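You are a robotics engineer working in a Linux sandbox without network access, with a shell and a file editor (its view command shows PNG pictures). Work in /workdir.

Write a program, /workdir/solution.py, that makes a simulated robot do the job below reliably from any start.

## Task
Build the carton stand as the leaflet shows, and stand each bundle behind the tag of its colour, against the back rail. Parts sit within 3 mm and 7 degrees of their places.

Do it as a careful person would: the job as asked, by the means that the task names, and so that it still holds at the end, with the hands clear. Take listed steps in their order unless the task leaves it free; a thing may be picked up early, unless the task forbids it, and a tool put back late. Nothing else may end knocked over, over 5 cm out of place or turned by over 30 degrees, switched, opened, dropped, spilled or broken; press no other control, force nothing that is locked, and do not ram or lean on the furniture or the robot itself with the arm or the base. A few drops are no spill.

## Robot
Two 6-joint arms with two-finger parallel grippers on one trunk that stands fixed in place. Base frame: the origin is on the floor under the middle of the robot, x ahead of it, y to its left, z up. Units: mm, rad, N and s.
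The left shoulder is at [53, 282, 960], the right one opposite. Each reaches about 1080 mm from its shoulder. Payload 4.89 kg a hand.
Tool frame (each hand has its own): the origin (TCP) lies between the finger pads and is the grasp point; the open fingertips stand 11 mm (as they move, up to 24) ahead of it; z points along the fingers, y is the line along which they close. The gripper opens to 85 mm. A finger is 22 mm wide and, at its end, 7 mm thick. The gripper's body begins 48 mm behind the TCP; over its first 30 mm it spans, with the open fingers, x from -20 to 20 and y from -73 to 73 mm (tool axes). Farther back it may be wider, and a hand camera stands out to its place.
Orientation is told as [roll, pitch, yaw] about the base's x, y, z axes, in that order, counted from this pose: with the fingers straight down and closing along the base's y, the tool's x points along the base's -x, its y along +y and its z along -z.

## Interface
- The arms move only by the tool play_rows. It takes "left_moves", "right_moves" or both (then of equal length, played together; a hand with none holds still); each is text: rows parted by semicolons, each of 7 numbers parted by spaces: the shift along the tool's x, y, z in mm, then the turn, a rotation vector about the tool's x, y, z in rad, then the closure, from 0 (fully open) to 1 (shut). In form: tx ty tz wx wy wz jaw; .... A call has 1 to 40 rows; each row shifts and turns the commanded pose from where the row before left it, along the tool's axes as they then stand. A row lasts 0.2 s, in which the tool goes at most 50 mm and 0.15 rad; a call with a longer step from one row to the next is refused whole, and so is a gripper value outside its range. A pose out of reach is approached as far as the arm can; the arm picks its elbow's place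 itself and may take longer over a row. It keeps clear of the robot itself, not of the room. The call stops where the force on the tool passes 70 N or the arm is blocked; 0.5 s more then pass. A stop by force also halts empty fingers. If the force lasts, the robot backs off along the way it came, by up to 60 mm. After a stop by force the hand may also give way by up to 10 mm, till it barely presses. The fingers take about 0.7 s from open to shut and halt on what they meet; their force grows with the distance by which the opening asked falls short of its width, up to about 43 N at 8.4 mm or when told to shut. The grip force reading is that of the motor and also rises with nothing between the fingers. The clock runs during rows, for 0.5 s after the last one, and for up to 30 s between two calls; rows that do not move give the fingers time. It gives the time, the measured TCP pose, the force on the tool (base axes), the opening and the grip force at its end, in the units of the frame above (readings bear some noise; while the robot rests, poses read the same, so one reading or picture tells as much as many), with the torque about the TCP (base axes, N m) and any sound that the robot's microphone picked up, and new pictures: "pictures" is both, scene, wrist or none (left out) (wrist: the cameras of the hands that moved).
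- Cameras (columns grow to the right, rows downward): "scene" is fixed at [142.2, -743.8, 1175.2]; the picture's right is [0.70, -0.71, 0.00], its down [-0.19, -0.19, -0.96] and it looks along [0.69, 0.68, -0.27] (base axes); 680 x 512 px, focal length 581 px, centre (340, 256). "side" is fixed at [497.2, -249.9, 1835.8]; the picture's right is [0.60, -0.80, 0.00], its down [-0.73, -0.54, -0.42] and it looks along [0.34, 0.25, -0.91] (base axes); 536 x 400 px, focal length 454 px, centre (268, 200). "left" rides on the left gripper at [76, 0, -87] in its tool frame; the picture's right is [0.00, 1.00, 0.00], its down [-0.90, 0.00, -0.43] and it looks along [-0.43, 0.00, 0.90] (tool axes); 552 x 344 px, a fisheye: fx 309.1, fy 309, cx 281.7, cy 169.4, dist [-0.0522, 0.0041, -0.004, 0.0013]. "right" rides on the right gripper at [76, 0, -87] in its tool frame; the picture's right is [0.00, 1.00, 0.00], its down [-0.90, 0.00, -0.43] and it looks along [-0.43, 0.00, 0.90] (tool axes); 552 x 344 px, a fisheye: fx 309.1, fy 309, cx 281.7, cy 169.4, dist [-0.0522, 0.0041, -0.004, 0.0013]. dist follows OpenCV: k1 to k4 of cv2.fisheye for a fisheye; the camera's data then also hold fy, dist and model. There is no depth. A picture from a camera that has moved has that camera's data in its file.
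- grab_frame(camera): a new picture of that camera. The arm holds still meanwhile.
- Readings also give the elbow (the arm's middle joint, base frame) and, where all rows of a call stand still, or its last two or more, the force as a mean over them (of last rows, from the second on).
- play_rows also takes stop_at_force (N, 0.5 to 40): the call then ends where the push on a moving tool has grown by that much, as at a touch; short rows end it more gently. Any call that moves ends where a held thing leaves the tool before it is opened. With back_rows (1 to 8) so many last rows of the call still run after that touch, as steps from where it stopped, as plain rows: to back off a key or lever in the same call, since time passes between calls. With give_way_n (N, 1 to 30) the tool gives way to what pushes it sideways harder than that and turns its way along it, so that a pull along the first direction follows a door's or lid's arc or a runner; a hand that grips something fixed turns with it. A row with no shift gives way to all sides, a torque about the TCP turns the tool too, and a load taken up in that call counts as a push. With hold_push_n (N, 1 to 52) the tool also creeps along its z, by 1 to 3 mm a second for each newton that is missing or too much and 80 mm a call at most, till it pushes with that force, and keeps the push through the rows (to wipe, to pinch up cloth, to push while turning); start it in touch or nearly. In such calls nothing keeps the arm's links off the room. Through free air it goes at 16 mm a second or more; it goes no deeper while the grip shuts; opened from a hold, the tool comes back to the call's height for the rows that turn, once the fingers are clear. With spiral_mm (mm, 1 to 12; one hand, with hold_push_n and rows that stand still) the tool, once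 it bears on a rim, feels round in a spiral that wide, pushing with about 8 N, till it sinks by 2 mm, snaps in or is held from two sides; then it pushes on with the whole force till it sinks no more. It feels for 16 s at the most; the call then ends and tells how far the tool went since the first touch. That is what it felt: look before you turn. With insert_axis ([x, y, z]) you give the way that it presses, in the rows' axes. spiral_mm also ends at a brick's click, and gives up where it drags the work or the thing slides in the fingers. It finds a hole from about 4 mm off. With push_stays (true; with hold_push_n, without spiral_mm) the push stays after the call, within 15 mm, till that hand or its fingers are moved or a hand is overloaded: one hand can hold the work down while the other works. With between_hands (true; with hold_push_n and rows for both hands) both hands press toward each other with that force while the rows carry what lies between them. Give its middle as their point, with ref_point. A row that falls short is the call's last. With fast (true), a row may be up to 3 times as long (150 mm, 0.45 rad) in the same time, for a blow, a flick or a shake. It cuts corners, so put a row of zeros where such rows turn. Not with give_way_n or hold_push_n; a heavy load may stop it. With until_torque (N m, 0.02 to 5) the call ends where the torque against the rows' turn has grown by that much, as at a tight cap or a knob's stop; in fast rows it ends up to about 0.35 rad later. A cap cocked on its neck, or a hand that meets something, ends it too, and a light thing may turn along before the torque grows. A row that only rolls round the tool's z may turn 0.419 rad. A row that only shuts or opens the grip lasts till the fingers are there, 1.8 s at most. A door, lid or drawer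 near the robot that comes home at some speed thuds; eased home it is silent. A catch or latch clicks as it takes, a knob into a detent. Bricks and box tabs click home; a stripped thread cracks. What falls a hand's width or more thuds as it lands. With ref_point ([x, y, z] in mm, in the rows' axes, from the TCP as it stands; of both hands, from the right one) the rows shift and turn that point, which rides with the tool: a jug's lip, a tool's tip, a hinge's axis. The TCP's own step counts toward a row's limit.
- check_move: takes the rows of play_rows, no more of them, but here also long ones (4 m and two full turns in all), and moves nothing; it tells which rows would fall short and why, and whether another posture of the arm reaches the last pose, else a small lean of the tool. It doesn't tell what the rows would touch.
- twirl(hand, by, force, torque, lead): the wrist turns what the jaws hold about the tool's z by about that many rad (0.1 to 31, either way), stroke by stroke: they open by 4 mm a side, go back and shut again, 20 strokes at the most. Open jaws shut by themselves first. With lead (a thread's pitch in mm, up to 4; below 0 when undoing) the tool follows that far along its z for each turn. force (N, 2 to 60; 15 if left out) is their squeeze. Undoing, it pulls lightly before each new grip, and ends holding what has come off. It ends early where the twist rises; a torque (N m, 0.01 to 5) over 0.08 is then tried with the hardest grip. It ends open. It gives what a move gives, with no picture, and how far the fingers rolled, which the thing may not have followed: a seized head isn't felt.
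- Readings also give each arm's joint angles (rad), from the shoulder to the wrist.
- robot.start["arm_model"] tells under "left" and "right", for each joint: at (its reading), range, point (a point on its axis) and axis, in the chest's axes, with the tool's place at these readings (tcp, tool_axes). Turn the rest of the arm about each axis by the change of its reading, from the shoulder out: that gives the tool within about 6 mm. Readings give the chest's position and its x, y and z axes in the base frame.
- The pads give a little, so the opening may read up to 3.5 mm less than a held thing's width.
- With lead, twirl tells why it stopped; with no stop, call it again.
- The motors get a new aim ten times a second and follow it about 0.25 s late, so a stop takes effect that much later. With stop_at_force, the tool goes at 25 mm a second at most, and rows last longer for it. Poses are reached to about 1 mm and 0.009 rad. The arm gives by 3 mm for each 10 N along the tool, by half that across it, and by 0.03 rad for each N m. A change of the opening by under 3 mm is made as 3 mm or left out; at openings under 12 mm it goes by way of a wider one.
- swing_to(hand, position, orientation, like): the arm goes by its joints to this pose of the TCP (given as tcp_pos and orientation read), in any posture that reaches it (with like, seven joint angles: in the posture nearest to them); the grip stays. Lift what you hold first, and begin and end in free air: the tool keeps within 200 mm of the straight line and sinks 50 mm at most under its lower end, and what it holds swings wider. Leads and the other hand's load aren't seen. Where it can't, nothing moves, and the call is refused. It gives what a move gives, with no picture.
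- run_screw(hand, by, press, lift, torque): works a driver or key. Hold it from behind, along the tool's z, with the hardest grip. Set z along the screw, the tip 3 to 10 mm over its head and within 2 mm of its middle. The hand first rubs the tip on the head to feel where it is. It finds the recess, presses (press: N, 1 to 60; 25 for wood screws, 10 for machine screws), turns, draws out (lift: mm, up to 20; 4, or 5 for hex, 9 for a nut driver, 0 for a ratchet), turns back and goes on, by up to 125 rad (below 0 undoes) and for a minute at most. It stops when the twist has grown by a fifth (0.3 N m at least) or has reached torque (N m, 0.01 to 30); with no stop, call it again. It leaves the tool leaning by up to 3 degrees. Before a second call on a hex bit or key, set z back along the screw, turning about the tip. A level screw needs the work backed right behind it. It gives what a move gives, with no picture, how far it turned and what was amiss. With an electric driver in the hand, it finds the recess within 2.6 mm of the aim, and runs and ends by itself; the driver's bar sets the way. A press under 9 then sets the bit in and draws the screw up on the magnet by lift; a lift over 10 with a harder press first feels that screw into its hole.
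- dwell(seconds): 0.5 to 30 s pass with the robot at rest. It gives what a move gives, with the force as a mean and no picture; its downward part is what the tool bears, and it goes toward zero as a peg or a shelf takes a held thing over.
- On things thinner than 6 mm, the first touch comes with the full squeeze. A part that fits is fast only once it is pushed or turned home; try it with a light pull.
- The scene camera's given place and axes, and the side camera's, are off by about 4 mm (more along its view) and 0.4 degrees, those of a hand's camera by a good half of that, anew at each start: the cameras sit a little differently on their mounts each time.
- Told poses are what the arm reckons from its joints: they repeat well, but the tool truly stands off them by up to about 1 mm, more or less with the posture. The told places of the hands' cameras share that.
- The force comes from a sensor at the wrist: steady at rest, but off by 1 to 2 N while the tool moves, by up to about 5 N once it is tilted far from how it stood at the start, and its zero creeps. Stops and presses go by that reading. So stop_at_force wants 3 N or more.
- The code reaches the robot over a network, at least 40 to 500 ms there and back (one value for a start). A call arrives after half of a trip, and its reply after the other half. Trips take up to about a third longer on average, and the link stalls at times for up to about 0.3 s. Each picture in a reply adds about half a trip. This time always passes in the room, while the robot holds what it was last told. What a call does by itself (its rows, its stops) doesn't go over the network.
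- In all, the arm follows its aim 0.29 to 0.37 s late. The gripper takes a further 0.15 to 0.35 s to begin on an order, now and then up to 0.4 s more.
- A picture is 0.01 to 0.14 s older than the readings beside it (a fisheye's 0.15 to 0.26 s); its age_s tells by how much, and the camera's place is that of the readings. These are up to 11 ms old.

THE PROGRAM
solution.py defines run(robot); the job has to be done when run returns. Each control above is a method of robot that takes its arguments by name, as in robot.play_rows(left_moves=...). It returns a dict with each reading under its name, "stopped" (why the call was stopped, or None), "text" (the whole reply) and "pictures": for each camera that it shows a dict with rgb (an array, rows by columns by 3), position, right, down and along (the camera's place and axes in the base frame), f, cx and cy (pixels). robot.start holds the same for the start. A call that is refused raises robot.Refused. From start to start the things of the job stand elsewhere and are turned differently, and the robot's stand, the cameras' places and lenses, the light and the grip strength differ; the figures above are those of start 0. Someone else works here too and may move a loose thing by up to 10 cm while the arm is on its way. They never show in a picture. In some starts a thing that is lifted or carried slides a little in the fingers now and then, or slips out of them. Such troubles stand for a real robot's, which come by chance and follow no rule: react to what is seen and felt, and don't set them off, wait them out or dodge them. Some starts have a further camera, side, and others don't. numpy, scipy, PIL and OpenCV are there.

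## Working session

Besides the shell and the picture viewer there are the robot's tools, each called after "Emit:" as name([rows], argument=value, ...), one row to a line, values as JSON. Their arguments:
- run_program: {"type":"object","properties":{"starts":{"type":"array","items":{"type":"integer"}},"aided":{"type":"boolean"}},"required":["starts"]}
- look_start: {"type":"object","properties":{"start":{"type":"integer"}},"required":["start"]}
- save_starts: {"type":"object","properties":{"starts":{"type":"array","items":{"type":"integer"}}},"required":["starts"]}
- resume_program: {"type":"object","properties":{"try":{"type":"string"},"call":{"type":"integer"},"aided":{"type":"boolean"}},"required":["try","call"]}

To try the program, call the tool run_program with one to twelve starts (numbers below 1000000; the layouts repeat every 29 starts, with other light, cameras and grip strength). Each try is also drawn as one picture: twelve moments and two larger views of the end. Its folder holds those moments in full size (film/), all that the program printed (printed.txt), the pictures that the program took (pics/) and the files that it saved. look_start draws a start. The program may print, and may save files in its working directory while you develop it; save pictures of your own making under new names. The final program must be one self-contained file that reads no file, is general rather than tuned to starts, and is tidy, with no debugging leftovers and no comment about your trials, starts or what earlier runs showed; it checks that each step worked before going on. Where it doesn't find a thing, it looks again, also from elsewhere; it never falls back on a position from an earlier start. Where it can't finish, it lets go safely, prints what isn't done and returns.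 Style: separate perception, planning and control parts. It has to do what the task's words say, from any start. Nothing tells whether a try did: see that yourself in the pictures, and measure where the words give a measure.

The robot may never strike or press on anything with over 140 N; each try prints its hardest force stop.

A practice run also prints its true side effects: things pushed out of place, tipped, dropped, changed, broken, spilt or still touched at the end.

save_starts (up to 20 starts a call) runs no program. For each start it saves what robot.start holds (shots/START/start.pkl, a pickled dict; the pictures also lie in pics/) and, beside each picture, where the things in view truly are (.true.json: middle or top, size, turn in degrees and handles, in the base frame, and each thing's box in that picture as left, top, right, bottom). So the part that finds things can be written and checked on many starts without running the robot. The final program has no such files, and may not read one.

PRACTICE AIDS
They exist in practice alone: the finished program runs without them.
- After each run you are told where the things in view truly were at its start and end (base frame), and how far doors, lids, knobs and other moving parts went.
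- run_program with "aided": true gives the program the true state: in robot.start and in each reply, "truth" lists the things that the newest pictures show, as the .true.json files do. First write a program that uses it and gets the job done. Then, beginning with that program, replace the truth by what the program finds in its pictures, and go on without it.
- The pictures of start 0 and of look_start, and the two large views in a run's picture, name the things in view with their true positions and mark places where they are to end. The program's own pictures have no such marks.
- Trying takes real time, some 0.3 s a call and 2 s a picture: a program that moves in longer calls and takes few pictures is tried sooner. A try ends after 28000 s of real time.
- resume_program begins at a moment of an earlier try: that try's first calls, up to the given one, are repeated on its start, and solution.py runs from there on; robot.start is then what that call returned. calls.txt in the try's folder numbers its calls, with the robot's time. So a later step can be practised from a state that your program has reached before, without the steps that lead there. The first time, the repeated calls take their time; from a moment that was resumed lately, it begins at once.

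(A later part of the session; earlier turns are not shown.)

```bash
cd /workdir; cat src/c_robot.py src/d_perception.py
```

```text
# ---- The arm and the hand ------------------------------------------------------------

SHOULDERS = {"left": np.array([60.0, 420.0, 960.0]), "right": np.array([60.0, -420.0, 960.0])}
UPPER_ARM, FOREARM, WRIST_LINK, WRIST_TO_TCP = 425.0, 392.0, 100.0, 242.0
WRIST_INSET, FOREARM_INSET = 134.0, 7.0
FINGERS_DOWN = np.diag([-1.0, 1.0, -1.0])
FULL_GAP = 85.0
CAMERA_ON_TOOL = pose((76, 0, -87), np.column_stack([Y, unit(np.array([-0.902, 0, -0.431])),
                                                     unit(np.array([-0.431, 0, 0.902]))]))

Posture = namedtuple("Posture", "stretch bend roll joints")


def posture(hand, tool):
    """How the arm stands, elbow up, for a pose of its tool.

    stretch is the distance that the upper arm and the forearm span, bend the sine of the middle
    wrist joint, roll the last joint's angle, joints the points from the elbow to the gripper.
    """
    inward = -1.0 if hand == "left" else 1.0
    pointing = tool[:3, 2]
    centre = tool[:3, 3] - WRIST_TO_TCP * pointing - SHOULDERS[hand]
    heading = np.arctan2(centre[1], centre[0]) - inward * np.arcsin(min(1.0, WRIST_INSET / np.hypot(*centre[:2])))
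    ahead = np.array([np.cos(heading), np.sin(heading), 0])
    aside = np.array([-ahead[1], ahead[0], 0])
    link = np.array([-pointing[2] * aside[1], pointing[2] * aside[0], pointing[0] * aside[1] - pointing[1] * aside[0]])
    bend = np.linalg.norm(link)
    link = link / (bend + 1e-9)
    wrist = centre - WRIST_LINK * link
    stretch = np.hypot(wrist @ ahead, wrist[2])
    cosine = (stretch ** 2 + UPPER_ARM ** 2 - FOREARM ** 2) / (2 * stretch * UPPER_ARM)
    rise = np.arctan2(wrist[2], wrist @ ahead) + np.arccos(np.clip(cosine, -1, 1))
    elbow = UPPER_ARM * (np.cos(rise) * ahead + np.sin(rise) * Z) + inward * FOREARM_INSET * aside
    joints = [elbow, wrist - inward * (WRIST_INSET - FOREARM_INSET) * aside, wrist, centre, centre + 130 * pointing]
    roll = np.arctan2(link @ tool[:3, 1], -link @ tool[:3, 0])
    return Posture(stretch, bend, roll, np.array(joints) + SHOULDERS[hand])


def arm_boxes(hand, tool):
    joints = posture(hand, tool).joints
    bars = [Boxes.bar(a - 40 * unit(b - a), b + 40 * unit(b - a), unit(np.cross(b - a, Z + 0.01 * X)), 84, 84)
            for a, b in zip(joints[:3], joints[1:4])]
    return Boxes.joined(bars + [Boxes.spanning((-38, 38, -38, 38, -300, -160)).at(tool)])


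def fingertip(gap):
    """How far the fingertips stand ahead of the TCP at this opening."""
    return 24.3 - 57.5 * (1 - np.sqrt(1 - ((gap / 2 - 5.5) / 57.5) ** 2))


@lru_cache(maxsize=None)
def gripper_boxes(gap):
    """The gripper in its tool frame, for an opening in whole mm; the last two boxes are the camera's."""
    tip, inner = fingertip(gap), gap / 2
    elbow_y, elbow_z = np.interp(gap, (0, 43, 85), (57, 62, 63)), np.interp(gap, (0, 43, 85), (-65, -77, -90))
    parts = []
    for s in (1, -1):
        parts += [Boxes.spanning((-11, 11, s * inner, s * (inner + 7.5), tip - 38, tip),
                                 (-10, 10, s * (inner + 7.5), s * (inner + 13.5), tip - 41, tip - 5.5),
                                 (-15, 15, s * (inner + 1), s * (inner + 31), tip - 54, tip - 42)),
                  Boxes.bar((0, s * (inner + 26), tip - 47), (0, s * elbow_y, elbow_z), X, 27, 12),
                  Boxes.bar((0, s * (inner + 8), tip - 52), (0, s * 13, -77), X, 39, 13),
                  Boxes.bar((0, s * (elbow_y + 6), elbow_z), (0, s * 30, -84), X, 27, 16)]
    parts += [Boxes.spanning((-19, 19, -26, 26, -103, -49), (-19, 19, -42, 42, -103, -70),
                             (-36, 36, -36, 36, -160, -103), (-55, -31, -19, 19, -121, -84)),
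              Boxes.bar((38, 0, -123), (70, 0, -109), Y, 16, 9),
              Boxes([0, 0, -12], [20, 13, 13]).at(CAMERA_ON_TOOL)]
    return Boxes.joined(parts)


def body_boxes(hand, tool, gap, with_camera=True):
    gripper = gripper_boxes(round(gap))
    gripper = gripper if with_camera else gripper.only(slice(0, -2))
    return Boxes.joined([gripper.at(tool), arm_boxes(hand, tool)])


class Arm:
    """Where an arm stands, what it holds and how its camera truly sits on it."""

    def __init__(self, hand):
        self.hand, self.tool, self.gap, self.force = hand, None, FULL_GAP, np.zeros(3)
        self.held, self.in_hand = None, None  # the part, and its pose in the tool frame
        self.lens, self.camera_fix = None, np.eye(4)

    def boxes(self, with_camera=True):
        return body_boxes(self.hand, self.tool, self.gap, with_camera)

    def load(self):
        return self.held.shape.boxes.at(self.in_hand) if self.held else Boxes()


# ---- The scene -----------------------------------------------------------------------

class Scene:
    """All that is known of the bench: the parts, the arms and the room that is left alone."""

    def __init__(self):
        self.arms = {hand: Arm(hand) for hand in HANDS}
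        self.base, self.hoops, self.rail, self.tags, self.bundles = kit_parts()
        self.parts = [self.base, *self.hoops, self.rail, *self.tags, *self.bundles]
        self.fence = Boxes()

    def other(self, arm):
        return next(other for other in self.arms.values() if other is not arm)

    def located(self):
        return [part for part in self.parts if part.pose is not None]

    def solids(self, without=()):
        return Boxes.joined([part.boxes() for part in self.located() if part not in without]
                            + [part.holder for part in self.parts])

    def set_base(self, where):
        self.base.pose = where
        for part in self.parts:
            if part.seat is not None:
                part.pose = where @ part.seat

    def fence_in(self):
        """Leaves the room over the kit free; while a part is unseen, only the room over the tallest."""
        level = self.base.level
        corners = self.solids().corners().reshape(-1, 3)
        (_, right, _), (far, left, _) = corners.min(0), corners.max(0)
        floor = level + (0 if len(self.located()) == len(self.parts) else TALLEST)
        ground = Boxes.spanning((0, 2000, -2000, 2000, 0, floor), (0, 2000, left + 90, 2000, 0, level + TALLEST),
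                                (0, 2000, -2000, right - 90, 0, level + TALLEST))
        leaflet = Boxes.spanning((0, 300, -2000, 2000, 0, 320)).at(pose((far + 25, 0, level), turn(25 * DEG * Y)))
        self.fence = Boxes.joined([ground, leaflet])


# ======================================================================================
# Perception
# ======================================================================================

# For each tint: the mix of red, green and blue that is high on it, and the least step that counts as an edge.
TINTS = {"yellow": ((0.6, 0.4, -1.0), 7.0), "bright": ((0.5, 0.5, 0.0), 12.0), "dark": ((-1.3, 0.0, 0.3), 12.0),
         "grey": ((-1.0, 0.0, 1.1), 7.0), "red": ((1.0, -1.25, 0.0), 8.0), "orange": ((1.0, -1.2, 0.0), 6.0),
         "green": ((-1.0, 1.0, 0.0), 9.0), "blue": ((-1.0, 0.0, 1.0), 10.0)}
HUES = {"yellow": (43, 10), "red": (2, 11), "orange": (25, 7), "green": (130, 35), "blue": (220, 25)}

# How far a fit may move a pose, as standard deviations of its twist.
RESTING = np.array([5, 5, 1.0, 0.006, 0.006, 0.1])
AT_ANY_HEIGHT = np.array([30, 30, 30, 0.005, 0.005, 0.2])
GRIPPED = np.array([4, 4, 4, 0.08, 0.08, 0.08])
ARM_ERROR = np.array([0.6, 0.6, 0.6, 0.001, 0.001, 0.001])
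MOUNT_ERROR = np.array([3, 3, 4, 0.006, 0.006, 0.006])


class Lens:
    """A camera's projection, in its own axes: right, down, along."""

    def __init__(self, picture):
        self.focal = np.array([picture["f"], picture.get("fy", picture["f"])])
        self.centre = np.array([picture["cx"], picture["cy"]])
        self.terms = np.r_[np.asarray(picture["dist"], float)[::-1], 1.0]
        self.size = np.array(picture["rgb"].shape[1::-1])

    def project(self, points):
        radius = np.hypot(points[..., 0], points[..., 1]) + 1e-9
        angle = np.minimum(np.arctan2(radius, points[..., 2]), 1.4)
        scale = angle * np.polyval(self.terms, angle ** 2) / radius
        return points[..., :2] * scale[..., None] * self.focal + self.centre

    def shows(self, pixels, border=4):
        return ((pixels > border) & (pixels < self.size - 1 - border)).all(-1)


class View:
    """One picture of a hand camera, with the camera's pose and the robot's own parts in its way."""

    def __init__(self, picture, arm, arms):
        self.hand, self.lens = arm.hand, Lens(picture)
        axes = frame(np.array(picture["down"], float), np.array(picture["along"], float))
        self.pose = pose(picture["position"], axes) @ arm.camera_fix
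        self.blind = Boxes.joined(other.boxes(with_camera=other is not arm) for other in arms)
        rgb = cv2.GaussianBlur(np.asarray(picture["rgb"], np.float32), (0, 0), 0.6)
        self.rgb = rgb * (150 / max(np.percentile(rgb[..., 1], 90), 30))
        self._channels, self._likeness = {}, {}

    def project(self, points):
        return self.lens.project(apply(inverse(self.pose), points))

    def channel(self, tint):
        if tint not in self._channels:
            self._channels[tint] = self.rgb @ np.float32(TINTS[tint][0])
        return self._channels[tint]

    def likeness(self, tint):
        """From 0 to about 1: how much each pixel looks like the tint."""
        if tint not in self._likeness:
            hue, _, value = cv2.split(cv2.cvtColor(cv2.GaussianBlur(self.rgb, (0, 0), 0.8), cv2.COLOR_RGB2HSV))
            if tint in HUES:
                middle, width = HUES[tint]
                saturation = np.ptp(self.rgb, axis=2) / (value + 15)
                like = np.exp(-0.5 * (((hue - middle + 180) % 360 - 180) / width) ** 2) * (saturation - 0.15) / 0.4
                if tint in ("red", "orange"):
                    like *= np.clip((self.channel(tint) / (value + 15) - 0.02) / 0.15, 0, 1)
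            elif tint == "grey":
                like = (2 * self.rgb[..., 2] - self.rgb[..., 0] - 60) / 100
            else:
                like = (self.channel(tint) + 130) / 80
            self._likeness[tint] = np.clip(like, 0, 1).astype(np.float32)
        return self._likeness[tint]


def sample(image, pixels):
    pixels = np.asarray(pixels, np.float32)
    return cv2.remap(image, pixels[..., 0], pixels[..., 1], cv2.INTER_LINEAR, borderMode=cv2.BORDER_REPLICATE)


Outline = namedtuple("Outline", "index points pixels tangent across slope")


def outline(lens, camera, shape, where, blockers):
    """The shape's edge points that the camera sees.

    tangent and across are the edge's directions in the picture, slope is how far the point's
    picture moves across the edge, outward, as the point shifts.
    """
    eye, rotation, to_camera = camera[:3, 3], where[:3, :3], inverse(camera)
    points = apply(where, shape.points)
    along, outward = shape.along @ rotation.T, shape.outward @ rotation.T
    sight = unit(points - eye)
    wire, tip = shape.forms == WIRE, shape.forms == TIP
    outward[wire] = unit(np.cross(along[wire], sight[wire]))
    along[tip] = unit(np.cross(outward[tip], sight[tip]))
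    outward[tip] = np.cross(sight[tip], along[tip])
    points[wire | tip] += WIRE_RADIUS * outward[wire | tip]
    pixels = lens.project(apply(to_camera, points))
    facing = -np.einsum("ij,ij->i", shape.normals @ rotation.T, sight)
    beside = -np.einsum("ij,ij->i", shape.beside @ rotation.T, sight)
    seen = (wire | tip | ((facing > 0) & (beside <= 0))) & (np.linalg.norm(np.cross(along, sight), axis=1) > 0.3)
    index = np.flatnonzero(seen & lens.shows(pixels))
    hiding = Boxes.joined([blockers.grown(1.2), shape.boxes.at(where).grown(-1.0)])
    index = index[~hiding.hides(eye, points[index])]
    points, pixels = points[index], pixels[index]
    motion = (lens.project(apply(to_camera, points[:, None] + 0.1 * np.eye(3))) - pixels[:, None]) / 0.1
    tangent = unit(np.einsum("nji,nj->ni", motion, along[index]))
    across = tangent[:, ::-1] * [1, -1]
    across *= np.sign(np.einsum("ni,nji,nj->n", across, motion, outward[index]))[:, None]
    return Outline(index, points, pixels, tangent, across, np.einsum("ni,nji->nj", across, motion))


Edges = namedtuple("Edges", "points slope miss found scale")


def find_edges(view, camera, shape, where, blockers, reach):
    """Looks across each visible edge of the shape, reach mm to both sides, for that edge in the picture.

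    For each edge point: miss is how many pixels farther out the edge was found, found whether
    it was, and scale the pixels that 1 mm takes.
    """
    index, points, pixels, tangent, across, slope = outline(view.lens, camera, shape, where, blockers)
    if not len(index):
        return Edges(points, slope, np.zeros(0), np.zeros(0, bool), np.zeros(0))
    scale = np.linalg.norm(slope, axis=1)
    span = np.clip(reach * scale, 2.0, 30.0)
    steps = np.arange(-np.ceil(span.max()) - 1.5, np.ceil(span.max()) + 1.6, 0.5)
    line = pixels[:, None] + steps[:, None] * across[:, None]
    profile, least = np.zeros(line.shape[:2]), np.zeros(len(index))
    for tint in set(shape.tints[index]):
        rows = shape.tints[index] == tint
        profile[rows] = np.mean([sample(view.channel(tint), line[rows] + k * tangent[rows, None]) for k in (-1, 0, 1)], 0)
        least[rows] = TINTS[tint][1]
    drop, steps = profile[:, :-4] - profile[:, 4:], steps[2:-2]
    peaks = (drop[:, 1:-1] >= drop[:, :-2]) & (drop[:, 1:-1] > drop[:, 2:]) & (abs(steps[1:-1]) <= span[:, None])
    worth = np.where(peaks, drop[:, 1:-1] * np.exp(-0.5 * (steps[1:-1] / (0.8 * span[:, None])) ** 2), 0)
    best, rows = worth.argmax(1) + 1, np.arange(len(index))
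    before, top, after = (drop[rows, best + k] for k in (-1, 0, 1))
    miss = steps[best] + np.clip(0.25 * (after - before) / np.maximum(2 * top - before - after, 1e-6), -0.25, 0.25)
    return Edges(points, slope, miss, (worth.max(1) > 0) & (top > least), scale)


def lever(edges, origin):
    """How each edge point's picture moves with a twist about the origin."""
    return np.hstack([edges.slope, np.cross(edges.points - origin, edges.slope)])


Fit = namedtuple("Fit", "pose support count spread")


def fit(views, items, others, reaches=(6, 4, 2.5, 1.5, 1), mounts=None):
    """Fits the poses of shapes to the edges in the views, all together; gives a Fit for each.

    items are (shape, first guess, leeway) and others the boxes that may hide them. Each view's own
    pose gives by the arm's error. With mounts, a dict, the cameras' true places on the hands are
    fitted too and entered there. support is the share of the visible edge points that were found,
    count their number, spread the standard deviation of the pose's twist.
    """
    hands = sorted({view.hand for view in views}) if mounts is not None else []
    leeway = np.concatenate([item[2] for item in items] + [ARM_ERROR] * len(views) + [MOUNT_ERROR] * len(hands))
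    state = np.zeros((len(leeway) // 6, 6))
    for reach in (*reaches, None):
        poses = [nudged(item[1], twist) for item, twist in zip(items, state)]
        normal, pull = np.diag(leeway ** -2.0), -state.ravel() / leeway ** 2
        hits, counts = np.zeros(len(items)), np.zeros(len(items))
        for (v, view), (i, (shape, _, _)) in itertools.product(enumerate(views, len(items)), enumerate(items)):
            m = len(items) + len(views) + hands.index(view.hand) if hands else None
            camera = nudged(view.pose @ nudged(np.eye(4), state[m]) if hands else view.pose, state[v])
            rest = [item[0].boxes.at(where) for k, (item, where) in enumerate(zip(items, poses)) if k != i]
            edges = find_edges(view, camera, shape, poses[i], Boxes.joined([others, view.blind, *rest]), reach or 1)
            rows = np.zeros((len(edges.miss), *state.shape))
            rows[:, i], rows[:, v] = lever(edges, poses[i][:3, 3]), -lever(edges, camera[:3, 3])
            if hands:
                rows[:, m] = rows[:, v] @ np.kron(np.eye(2), camera[:3, :3])
            rows = rows.reshape(len(rows), state.size)
            width = np.maximum(0.4 * (reach or 1) * edges.scale, 0.8)
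            weight = edges.found / (1 + (edges.miss / width) ** 2) ** 2
            normal += (rows.T * weight) @ rows
            pull += rows.T @ (weight * edges.miss)
            hits[i] += (edges.found & (abs(edges.miss) < np.maximum(0.8 * edges.scale, 1.2))).sum()
            counts[i] += len(weight)
        if reach:
            state += np.linalg.solve(normal, pull).reshape(-1, 6)
    if hands:
        mounts.update({hand: nudged(np.eye(4), twist) for hand, twist in zip(hands, state[-len(hands):])})
    spread = np.sqrt(np.diag(np.linalg.inv(normal))).reshape(-1, 6)
    return [Fit(poses[i], hits[i] / max(counts[i], 1), counts[i], spread[i]) for i in range(len(items))]


def top_pattern(shape, rest, heading, cell):
    """The shape from above as a template that sums to zero, and the height of what it shows."""
    rotation = turn(heading * Z) @ rest
    tops = [corners @ rotation.T for corners, normal in shape.faces if (rotation @ normal)[2] > 0.9]
    wires = [ends @ rotation.T for ends in shape.wires]
    height = max(piece[:, 2].max() for piece in tops + wires)
    rim = 50 if shape.kind == "base" else 10
    half = int((np.linalg.norm(shape.boxes.corners().reshape(-1, 3) @ rest[:2].T, axis=1).max() + 1.5 * rim) / cell)
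    inside, body = np.zeros((2, 2 * half + 1, 2 * half + 1), np.uint8)

    def pixels(points):
        return np.round((points[:, :2] / cell + half) * 16).astype(np.int32)

    for corners in tops:
        cv2.fillConvexPoly(inside, pixels(corners), 1, shift=4)
    for ends in wires:
        if ends[:, 2].min() > height - 2:
            cv2.polylines(inside, [pixels(ends)], False, 1, max(1, int(2 * WIRE_RADIUS / cell) - 1), shift=4)
    for corners in shape.boxes.corners():
        cv2.fillConvexPoly(body, cv2.convexHull(pixels(corners @ rotation.T)), 1, shift=4)
    ring = int(rim / cell) * 2 + 1
    outside = cv2.dilate(body, np.ones((ring, ring), np.uint8)) * (1 - inside)
    return (inside / inside.sum() - outside / outside.sum()).astype(np.float32), height


def search(views, shape, rest, level, area, count, others=Boxes()):
    """First guesses at the shape's pose, best first, where it lies turned by rest on a top at this level.

    area is (x0, x1, y0, y1). The views are laid flat at the height of the shape's top and compared
    with its pattern at every heading.
    """
    cell = {"base": 4.0, "rail": 3.0, "bundle": 3.0}.get(shape.kind, 2.0)
    origin_z = level - (shape.boxes.corners().reshape(-1, 3) @ rest[2]).min()
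    template, height = top_pattern(shape, rest, 0, cell)
    pad = len(template) // 2
    xs, ys = (np.arange(low - pad * cell, high + pad * cell, cell) for low, high in (area[:2], area[2:]))
    plane = np.stack([*np.meshgrid(xs, ys), np.full((len(ys), len(xs)), origin_z + height)], -1)
    total, weights = np.zeros((2, *plane.shape[:2]), np.float32)
    for view in views:
        pixels = view.project(plane)
        coarse, hiding = plane[::4, ::4], Boxes.joined([view.blind, others]).grown(1.2)
        hidden = np.array([hiding.hides(view.pose[:3, 3], row) for row in coarse], np.float32)
        clear = cv2.resize(hidden, plane.shape[1::-1]) < 0.1
        weight = view.lens.shows(pixels) * clear * (300 / np.linalg.norm(plane - view.pose[:3, 3], axis=2)) ** 2
        total += weight * sample(view.likeness(shape.tint), pixels)
        weights += weight
    flat = (total + 0.03 * total.sum() / max(weights.sum(), 1e-6)) / (weights + 0.03)
    step = {"base": 5, "rail": 3, "tag": 12}.get(shape.kind, 6) * DEG
    upright = rest[2, 2] > 0.9
    headings = np.arange(0, np.pi / 2 if shape.kind == "base" else np.pi if upright else 2 * np.pi, step)
    scores = np.array([cv2.matchTemplate(flat.astype(np.float32), top_pattern(shape, rest, heading, cell)[0], cv2.TM_CCORR)
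                       for heading in headings])
    best, which = scores.max(0), scores.argmax(0)
    guesses = []
    while len(guesses) < count and best.max() > 0.08:
        row, column = np.unravel_index(best.argmax(), best.shape)
        rotation = turn(headings[which[row, column]] * Z) @ rest
        guesses.append(pose((xs[column + pad], ys[row + pad], origin_z), rotation))
        cv2.circle(best, (int(column), int(row)), int(14 / cell), 0, -1)
    return guesses


def resting(shape, where, level):
    """The nearest pose in which the shape lies flat on a top at this level."""
    axis = np.argmax(abs(where[2, :3]))
    up = where[:3, axis] * np.sign(where[2, axis])
    flat = pose(where[:3, 3], turn(unit(np.cross(up, Z)) * np.arccos(min(up[2], 1))) @ where[:3, :3])
    return shifted(flat, (level - shape.boxes.at(flat).corners()[..., 2].min()) * Z)


def convincing(result):
    return result.count >= 30 and result.support >= 0.68


def holder_at(part, where, level):
    """The piece of holder round a part that stands at this pose."""
    if part.kind not in HOLDER_PIECES or where[2, 2] < 0.9:
        return Boxes()
    return Boxes.spanning(HOLDER_PIECES[part.kind]).at(resting(part.shape, where, level))


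def fit_resting(scene, part, views, guess, level, reaches=(6, 4, 2.5, 1.5, 1)):
    """Fits a part that rests on a top at this level."""
    others = Boxes.joined([scene.solids(without=[part]), holder_at(part, guess, level)])
    return fit(views, [(part.shape, resting(part.shape, guess, level), RESTING)], others, reaches)[0]


def note_resting(scene, part, where, level):
    part.pose, part.level, part.holder = resting(part.shape, where, level), level, holder_at(part, where, level)
    if part is scene.base:
        scene.set_base(part.pose)


def track(scene, part, views):
    """Brings a resting part's pose up to date; False where the views show that it is no longer there."""
    result = fit_resting(scene, part, views, part.pose, part.level)
    if convincing(result):
        note_resting(scene, part, result.pose, part.level)
    return convincing(result) or result.count < 30


def locate_base(scene, views, levels, area):
    """Searches the area for the base, on a top near one of these levels; tells whether it was found."""
    base, fits = scene.base, []
    others = Boxes.joined(part.boxes() for part in scene.located() if part is not base and part.seat is None)
    for level in levels:
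        for guess in search(views, base.shape, np.eye(3), level, area, 1, others):
            rough = fit(views, [(base.shape, guess, AT_ANY_HEIGHT)], others, (16, 12, 8, 6))[0].pose
            for quarter in range(4):
                turned = rough @ pose(rotation=turn(quarter * np.pi / 2 * Z))
                built = Boxes.joined([others] + [part.shape.boxes.at(turned @ part.seat)
                                                 for part in scene.parts if part.seat is not None])
                fits += fit(views, [(base.shape, turned, AT_ANY_HEIGHT)], built)
    best = max(filter(convincing, fits), key=lambda result: result.support, default=None)
    if best is None or best.support < 0.8:
        return False
    note_resting(scene, base, best.pose, base.level or best.pose[2, 3] - BASE_THICKNESS)
    return True


def calibrate(scene, views):
    """Finds how the cameras truly sit on the hands, from views of the base, and puts the views right."""
    base, mounts = scene.base, {}
    result = fit(views, [(base.shape, base.pose, AT_ANY_HEIGHT)], scene.solids(without=[base]),
                 (8, 6, 4, 3, 2, 1.5, 1), mounts)[0]
    for view in views:
        view.pose = view.pose @ mounts[view.hand]
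    for hand, mount in mounts.items():
        scene.arms[hand].camera_fix = scene.arms[hand].camera_fix @ mount
    note_resting(scene, base, result.pose, result.pose[2, 3] - BASE_THICKNESS)


def locate(scene, parts, views, area):
    """Searches the area for these parts, which look alike, as they stand on the board or in their holder."""
    first = parts[0]
    level = scene.base.level + (HOLDER_FLOOR if first.kind in HOLDER_PIECES else 0)
    guesses = search(views, first.shape, np.eye(3), level, area, 2 * len(parts) + 2, scene.solids())
    facing_robot = [guess if guess[0, 0] > 0 else guess @ pose(rotation=turn(np.pi * Z)) for guess in guesses]
    fits = [fit_resting(scene, first, views, guess, level, (10, 6, 4, 2.5, 1.5, 1)) for guess in facing_robot]
    waiting = list(parts)
    for result in sorted(filter(convincing, fits), key=lambda result: -result.support * result.count ** 0.25):
        taken = Boxes.joined(part.boxes() for part in scene.located())
        if waiting and first.shape.boxes.at(result.pose).distance_to(taken) > -3:
            note_resting(scene, waiting.pop(0), result.pose, level)


def fit_on_base(scene, part, views, guess):
    """Fits a part over or on the base together with the base; gives its pose in the base's frame, or None."""
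    base = scene.base
    items = [(base.shape, base.pose, RESTING), (part.shape, guess, GRIPPED)]
    on_bench, result = fit(views, items, scene.solids(without=[base, part]), (8, 6, 4, 2.5, 1.5, 1))
    if not (convincing(on_bench) and convincing(result)):
        return None
    note_resting(scene, base, on_bench.pose, base.level)
    return inverse(on_bench.pose) @ result.pose
```

```bash
cd /workdir; cat src/e_planning.py
```

```text
# ======================================================================================
# Planning
# ======================================================================================

REACH = 814.0  # the longest stretch that the arm is sent to
CLEAR, SNUG = 10.0, 1.5  # the room kept while travelling, and the least room on a straight way in or out
PAD_DEPTH = 11.0  # a grip's point lies this far behind the fingertips
SIGHT = turn(-13 * DEG * Y) @ Z  # the middle of what the camera sees past the fingers, in tool axes


def in_reach(hand, tool, spare=0.0):
    stand = posture(hand, tool)
    return 330 < stand.stretch < REACH - spare and stand.bend > 0.5 + spare / 100 and abs(stand.roll) < 3.0 - spare / 50


class Space:
    """The room that one arm has among the things that it must not touch."""

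    def __init__(self, hand, *solids):
        self.hand, self.solids = hand, Boxes.joined(solids)

    def room(self, tool, gap, load=Boxes()):
        if not in_reach(self.hand, tool):
            return -np.inf
        return Boxes.joined([body_boxes(self.hand, tool, gap), load.at(tool)]).distance_to(self.solids)


def space_of(scene, arm):
    """The arm's space as things stand now, with the other arm in it."""
    return Space(arm.hand, scene.solids(without=[arm.held]), scene.fence, scene.other(arm).boxes().grown(CLEAR))


# ---- Paths ---------------------------------------------------------------------------

def rest_pose(scene, hand):
    height = scene.base.level + TALLEST + 120
    return pose((500, 0.8 * SHOULDERS[hand][1], height), FINGERS_DOWN)


def raised(hand, tool, height):
    """The pose lifted to this height, and drawn in as far as the arm's reach asks."""
    tool = shifted(tool, max(0, height - tool[2, 3]) * Z)
    inward = unit((SHOULDERS[hand] - tool[:3, 3]) * [1, 1, 0])
    while posture(hand, tool).stretch > REACH - 3:
        tool = shifted(tool, 5 * inward)
    return tool


def unwound(hand, a, b):
    """Poses after a, up to b, between which the last joint keeps within its range."""
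    first, last = posture(hand, a).roll, posture(hand, b).roll
    if abs(last - first) < 2.6:
        return [b]
    middle = pose((a[:3, 3] + b[:3, 3]) / 2, frame(a[:3, 1], a[:3, 2] + b[:3, 2]))
    return [middle @ pose(rotation=turn(((first + last) / 2 - posture(hand, middle).roll) * Z)), b]


def passable(space, corners, gap, load):
    """Whether the straight ways between the poses keep clear; close to a tight end they may be as tight."""
    ends = [(tool[:3, 3], space.room(tool, gap, load) - 1) for tool in (corners[0], corners[-1])]
    for a, b in zip(corners, corners[1:]):
        distance, angle = gap_between(a, b)
        for share in np.linspace(0, 1, int(max(distance / 10, angle / 0.06)) + 2)[1:]:
            tool = between(a, b, share)
            needed = min(CLEAR - 1, *(max(room, -5) + 0.1 * np.linalg.norm(tool[:3, 3] - end) for end, room in ends))
            if space.room(tool, gap, load) < needed:
                return False
    return True


def route(scene, arm, goal):
    """The corners of the lowest clear way to the goal that is found, or None."""
    hand, start, space = arm.hand, arm.tool, space_of(scene, arm)
    lowest = min(start[2, 3], goal[2, 3])
    heights = lowest + np.array([20, 40, 60, 85, 110, 140, 180, 230])
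    ways = [[]] + [[raised(hand, start, height), raised(hand, goal, height)] for height in heights]
    if scene.base.level is not None:
        rest = rest_pose(scene, hand)
        for share, height in itertools.product((0.3, 0.6, 1.0), heights[1::2]):
            up, over = raised(hand, start, height), raised(hand, goal, height)
            ways.append([up, shifted(up, share * (rest - up)[:3, 3] * [1, 1, 0]),
                         shifted(over, share * (rest - over)[:3, 3] * [1, 1, 0]), over])
        ways.append([raised(hand, start, rest[2, 3]), rest, raised(hand, goal, rest[2, 3])])
    for way in ways:
        corners = [start]
        for corner in (*way, goal):
            corners += unwound(hand, corners[-1], corner)
        if passable(space, corners, arm.gap, arm.load()):
            return corners[1:]
    return None


def way_out(space, tool, direction, gap, load=None):
    """The tightest spot on the straight way out from the pose, and the pose at which all comes free."""
    tightest = np.inf
    for distance in range(0, 200, 10):
        at = shifted(tool, distance * direction)
        room = space.room(at, gap)
        tightest = min(tightest, room)
        if tightest < SNUG:
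            break
        if (distance >= 50 and room >= CLEAR) if load is None else space.room(at, gap, load) >= CLEAR:
            return tightest, at
    return -np.inf, None


# ---- Grasps --------------------------------------------------------------------------

Grip = namedtuple("Grip", "in_hand width cost")
Access = namedtuple("Access", "room opening free lifted")
Transfer = namedtuple("Transfer", "cost part hand grip place pick put")


def grip_sites(part):
    """Where the part may be gripped: the point between the pads, the closing axis, the width and a cost."""
    if part.kind == "hoop":
        return [((x, 0, HOOP_BAR), turn(rolled * DEG * X) @ Y, 6.0, (x / 15) ** 2 + abs(rolled) / 8)
                for x in (0, 15, -15) for rolled in (0, 15, -15, 30, -30)]
    if part.kind == "tag":
        point = (0, 0, TAG_SIZE[2] - 9)
        return [(point, X, TAG_SIZE[0], 0), (point, Y, TAG_SIZE[1], 3)]
    if part.kind == "rail":
        return [((0, y, RAIL_SIZE[2] - 7), X, RAIL_SIZE[0], (y / 50) ** 2) for y in np.arange(-104, 105, 13)]
    height = BUNDLE_SIZES[part.shape.tint][1]
    return [((x, 0, height - depth), Y, BUNDLE_THICKNESS, (x / 25) ** 2 + cost)
            for x in (0, 15, -15, 30, -30, 45, -45) for depth, cost in ((13, 0), (7, 1.5))]


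def grips(part):
    """Each grip site with the fingers coming from each side, and the camera on either side of them."""
    for (point, axis, width, cost), angle, side in itertools.product(grip_sites(part), range(-60, 61, 10), (1, -1)):
        pointing = turn(angle * DEG * axis) @ unit(axis[2] * axis - Z)
        tool = pose(point - (fingertip(width) - PAD_DEPTH) * pointing, frame(side * axis, pointing))
        yield Grip(inverse(tool), width, cost)


def strain(hand, tool):
    """A cost for how awkward a pose is for the arm."""
    if not in_reach(hand, tool, spare=4):
        return np.inf
    stand = posture(hand, tool)
    return 4 * (1 + tool[2, 2]) + max(0, stand.stretch - 780) / 30 + (stand.roll / np.pi) ** 2


def access(space, shape, where, grip):
    """How the gripper gets to and from the shape at this pose, empty and holding it, or None."""
    tool = where @ inverse(grip.in_hand)
    held_room, lifted = way_out(space, tool, Z, grip.width, shape.boxes.at(grip.in_hand))
    if lifted is None:
        return None
    beside, best = Space(space.hand, space.solids, shape.boxes.at(where)), None
    for margin, direction in itertools.product((9, 5.5, 3.5, 2.5), (-tool[:3, 2], Z)):
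        if best is None or margin > best.room + 0.3:
            room, free = way_out(beside, tool, direction, grip.width + 2 * margin)
            if free is not None and (best is None or room > best.room):
                best = Access(min(room, held_room), grip.width + 2 * margin, free, lifted)
    return best


def drop_off_poses(part, place):
    """Where the part may be let go for this place, each with a cost.

    Where the arm can't hold it upright there, the rail or a tag may lean, entered only as far as
    its play allows; let go, it slides home.
    """
    poses = [(place, 0)]
    if part.kind in ("rail", "tag"):
        for lean, side, axis in itertools.product((4, 6, 8, 10, 12, 14), (1, -1), (Y,) if part.kind == "rail" else (X, Y)):
            entered = min(8.0, 0.8 / np.tan(lean * DEG)) * Z
            leaning = pose(entered / 2, turn(side * lean * DEG * axis)) @ pose(-entered / 2)
            poses.append((shifted(place, ENTRY_DEPTH[part.kind] * Z - entered) @ leaning, 6 + lean))
    return poses


def plan_transfer(scene, part, places):
    """The best way for one hand to take the part to one of the places, or None."""
    drop_offs = [(drop_off, cost + gap_between(part.pose, scene.base.pose @ place)[1])
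                 for place in places for drop_off, cost in drop_off_poses(part, place)]
    options = []
    for hand, grip in itertools.product(HANDS, grips(part)):
        out_of_hand = inverse(grip.in_hand)
        pick_cost = grip.cost + strain(hand, part.pose @ out_of_hand)
        for drop_off, cost in drop_offs if pick_cost < np.inf else ():
            cost += pick_cost + strain(hand, scene.base.pose @ drop_off @ out_of_hand)
            options += [(cost, hand, grip, drop_off)] if cost < np.inf else []
    spaces = {hand: Space(hand, scene.solids(without=[part]), scene.fence) for hand in HANDS}
    plans = []
    for cost, hand, grip, place in sorted(options, key=lambda option: option[0]):
        if plans and (len(plans) >= 12 or cost + 2.5 > min(plan.cost for plan in plans)):
            break
        put = access(spaces[hand], part.shape, scene.base.pose @ place, grip)
        pick = put and access(spaces[hand], part.shape, part.pose, grip)
        if pick:
            plans.append(Transfer(cost + 12 / pick.room + 12 / put.room, part, hand, grip, place, pick, put))
    return min(plans, key=lambda plan: plan.cost, default=None)


# ---- Viewpoints ----------------------------------------------------------------------

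def viewpoints(hand, target, distances):
    turns = itertools.product(range(-180, 180, 30), range(-45, 61, 15), (-30, 0, 30))
    for (yaw, pitch, lean), distance in itertools.product(turns, distances):
        rotation = turn(yaw * DEG * Z) @ turn(-pitch * DEG * Y) @ turn(lean * DEG * X) @ FINGERS_DOWN
        tool = pose(target - rotation @ (CAMERA_ON_TOOL[:3, 3] + distance * SIGHT), rotation)
        if tool[2, 2] < -0.45 and in_reach(hand, tool, spare=10):
            yield tool


def best_viewpoints(space, arm, candidates, badness):
    """The few best of the tool's poses by their badness and the way there, best first."""
    def travel(tool):
        rolled = posture(arm.hand, tool).roll - posture(arm.hand, arm.tool).roll
        return np.linalg.norm((tool - arm.tool)[:3, 3]) / 400 + np.linalg.norm((tool - arm.tool)[:3, 2]) + abs(rolled) / 3

    rated = []
    for cost, tool in sorted(((travel(tool), tool) for tool in candidates), key=lambda pair: pair[0]):
        if len(rated) >= 8 and cost + 0.6 > min(total for total, _ in rated):
            break
        if space.room(tool, arm.gap) >= 2 * CLEAR:
            rated.append((cost + badness(tool), tool))
    return [tool for _, tool in sorted(rated, key=lambda pair: pair[0])[:8]]


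def knowledge(arm, tool, shape, where, blockers):
    """What a picture from this pose of the tool would tell of the shape's pose, as a normal matrix."""
    hiding = Boxes.joined([blockers, body_boxes(arm.hand, tool, arm.gap, with_camera=False)])
    rows = lever(outline(arm.lens, tool @ CAMERA_ON_TOOL, shape, where, hiding), where[:3, 3])
    return rows.T @ rows


def doubt(normal, leeway):
    """How far off, in mm, a pose would be that is known this well."""
    variances = np.diag(np.linalg.inv(normal + np.diag(leeway ** -2.0)))
    return np.sqrt(variances @ [1, 1, 1, 40 ** 2, 40 ** 2, 40 ** 2])


def watching_poses(scene, watcher, part, where, working_tool, gap, passing=()):
    """Poses from which the free hand sees both the base and the part at this pose, best first.

    The other hand then stands at working_tool, and needs the room of the passing poses too.
    """
    worker, base = scene.other(watcher), scene.base
    things = scene.solids(without=[part, base])
    working = body_boxes(worker.hand, working_tool, gap)
    in_the_way = [body_boxes(worker.hand, tool, gap).grown(CLEAR) for tool in (worker.tool, working_tool, *passing)]
    space = Space(watcher.hand, scene.solids(), scene.fence, part.shape.boxes.at(where), *in_the_way)
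    before_part = Boxes.joined([things, base.boxes()])
    before_base = Boxes.joined([things, working, part.shape.boxes.at(where)])
    own = knowledge(worker, working_tool, part.shape, where, before_part)
    before_part = Boxes.joined([before_part, working])

    def badness(tool):
        of_part = knowledge(watcher, tool, part.shape, where, before_part)
        of_base = knowledge(watcher, tool, base.shape, base.pose, before_base)
        return 3 * doubt(own + of_part, GRIPPED) + 0.5 * doubt(of_part, GRIPPED) + 3 * doubt(of_base, RESTING)

    target = apply(where, part.shape.middle / 2)
    return best_viewpoints(space, watcher, [watcher.tool, *viewpoints(watcher.hand, target, (200, 260, 330))], badness)
```

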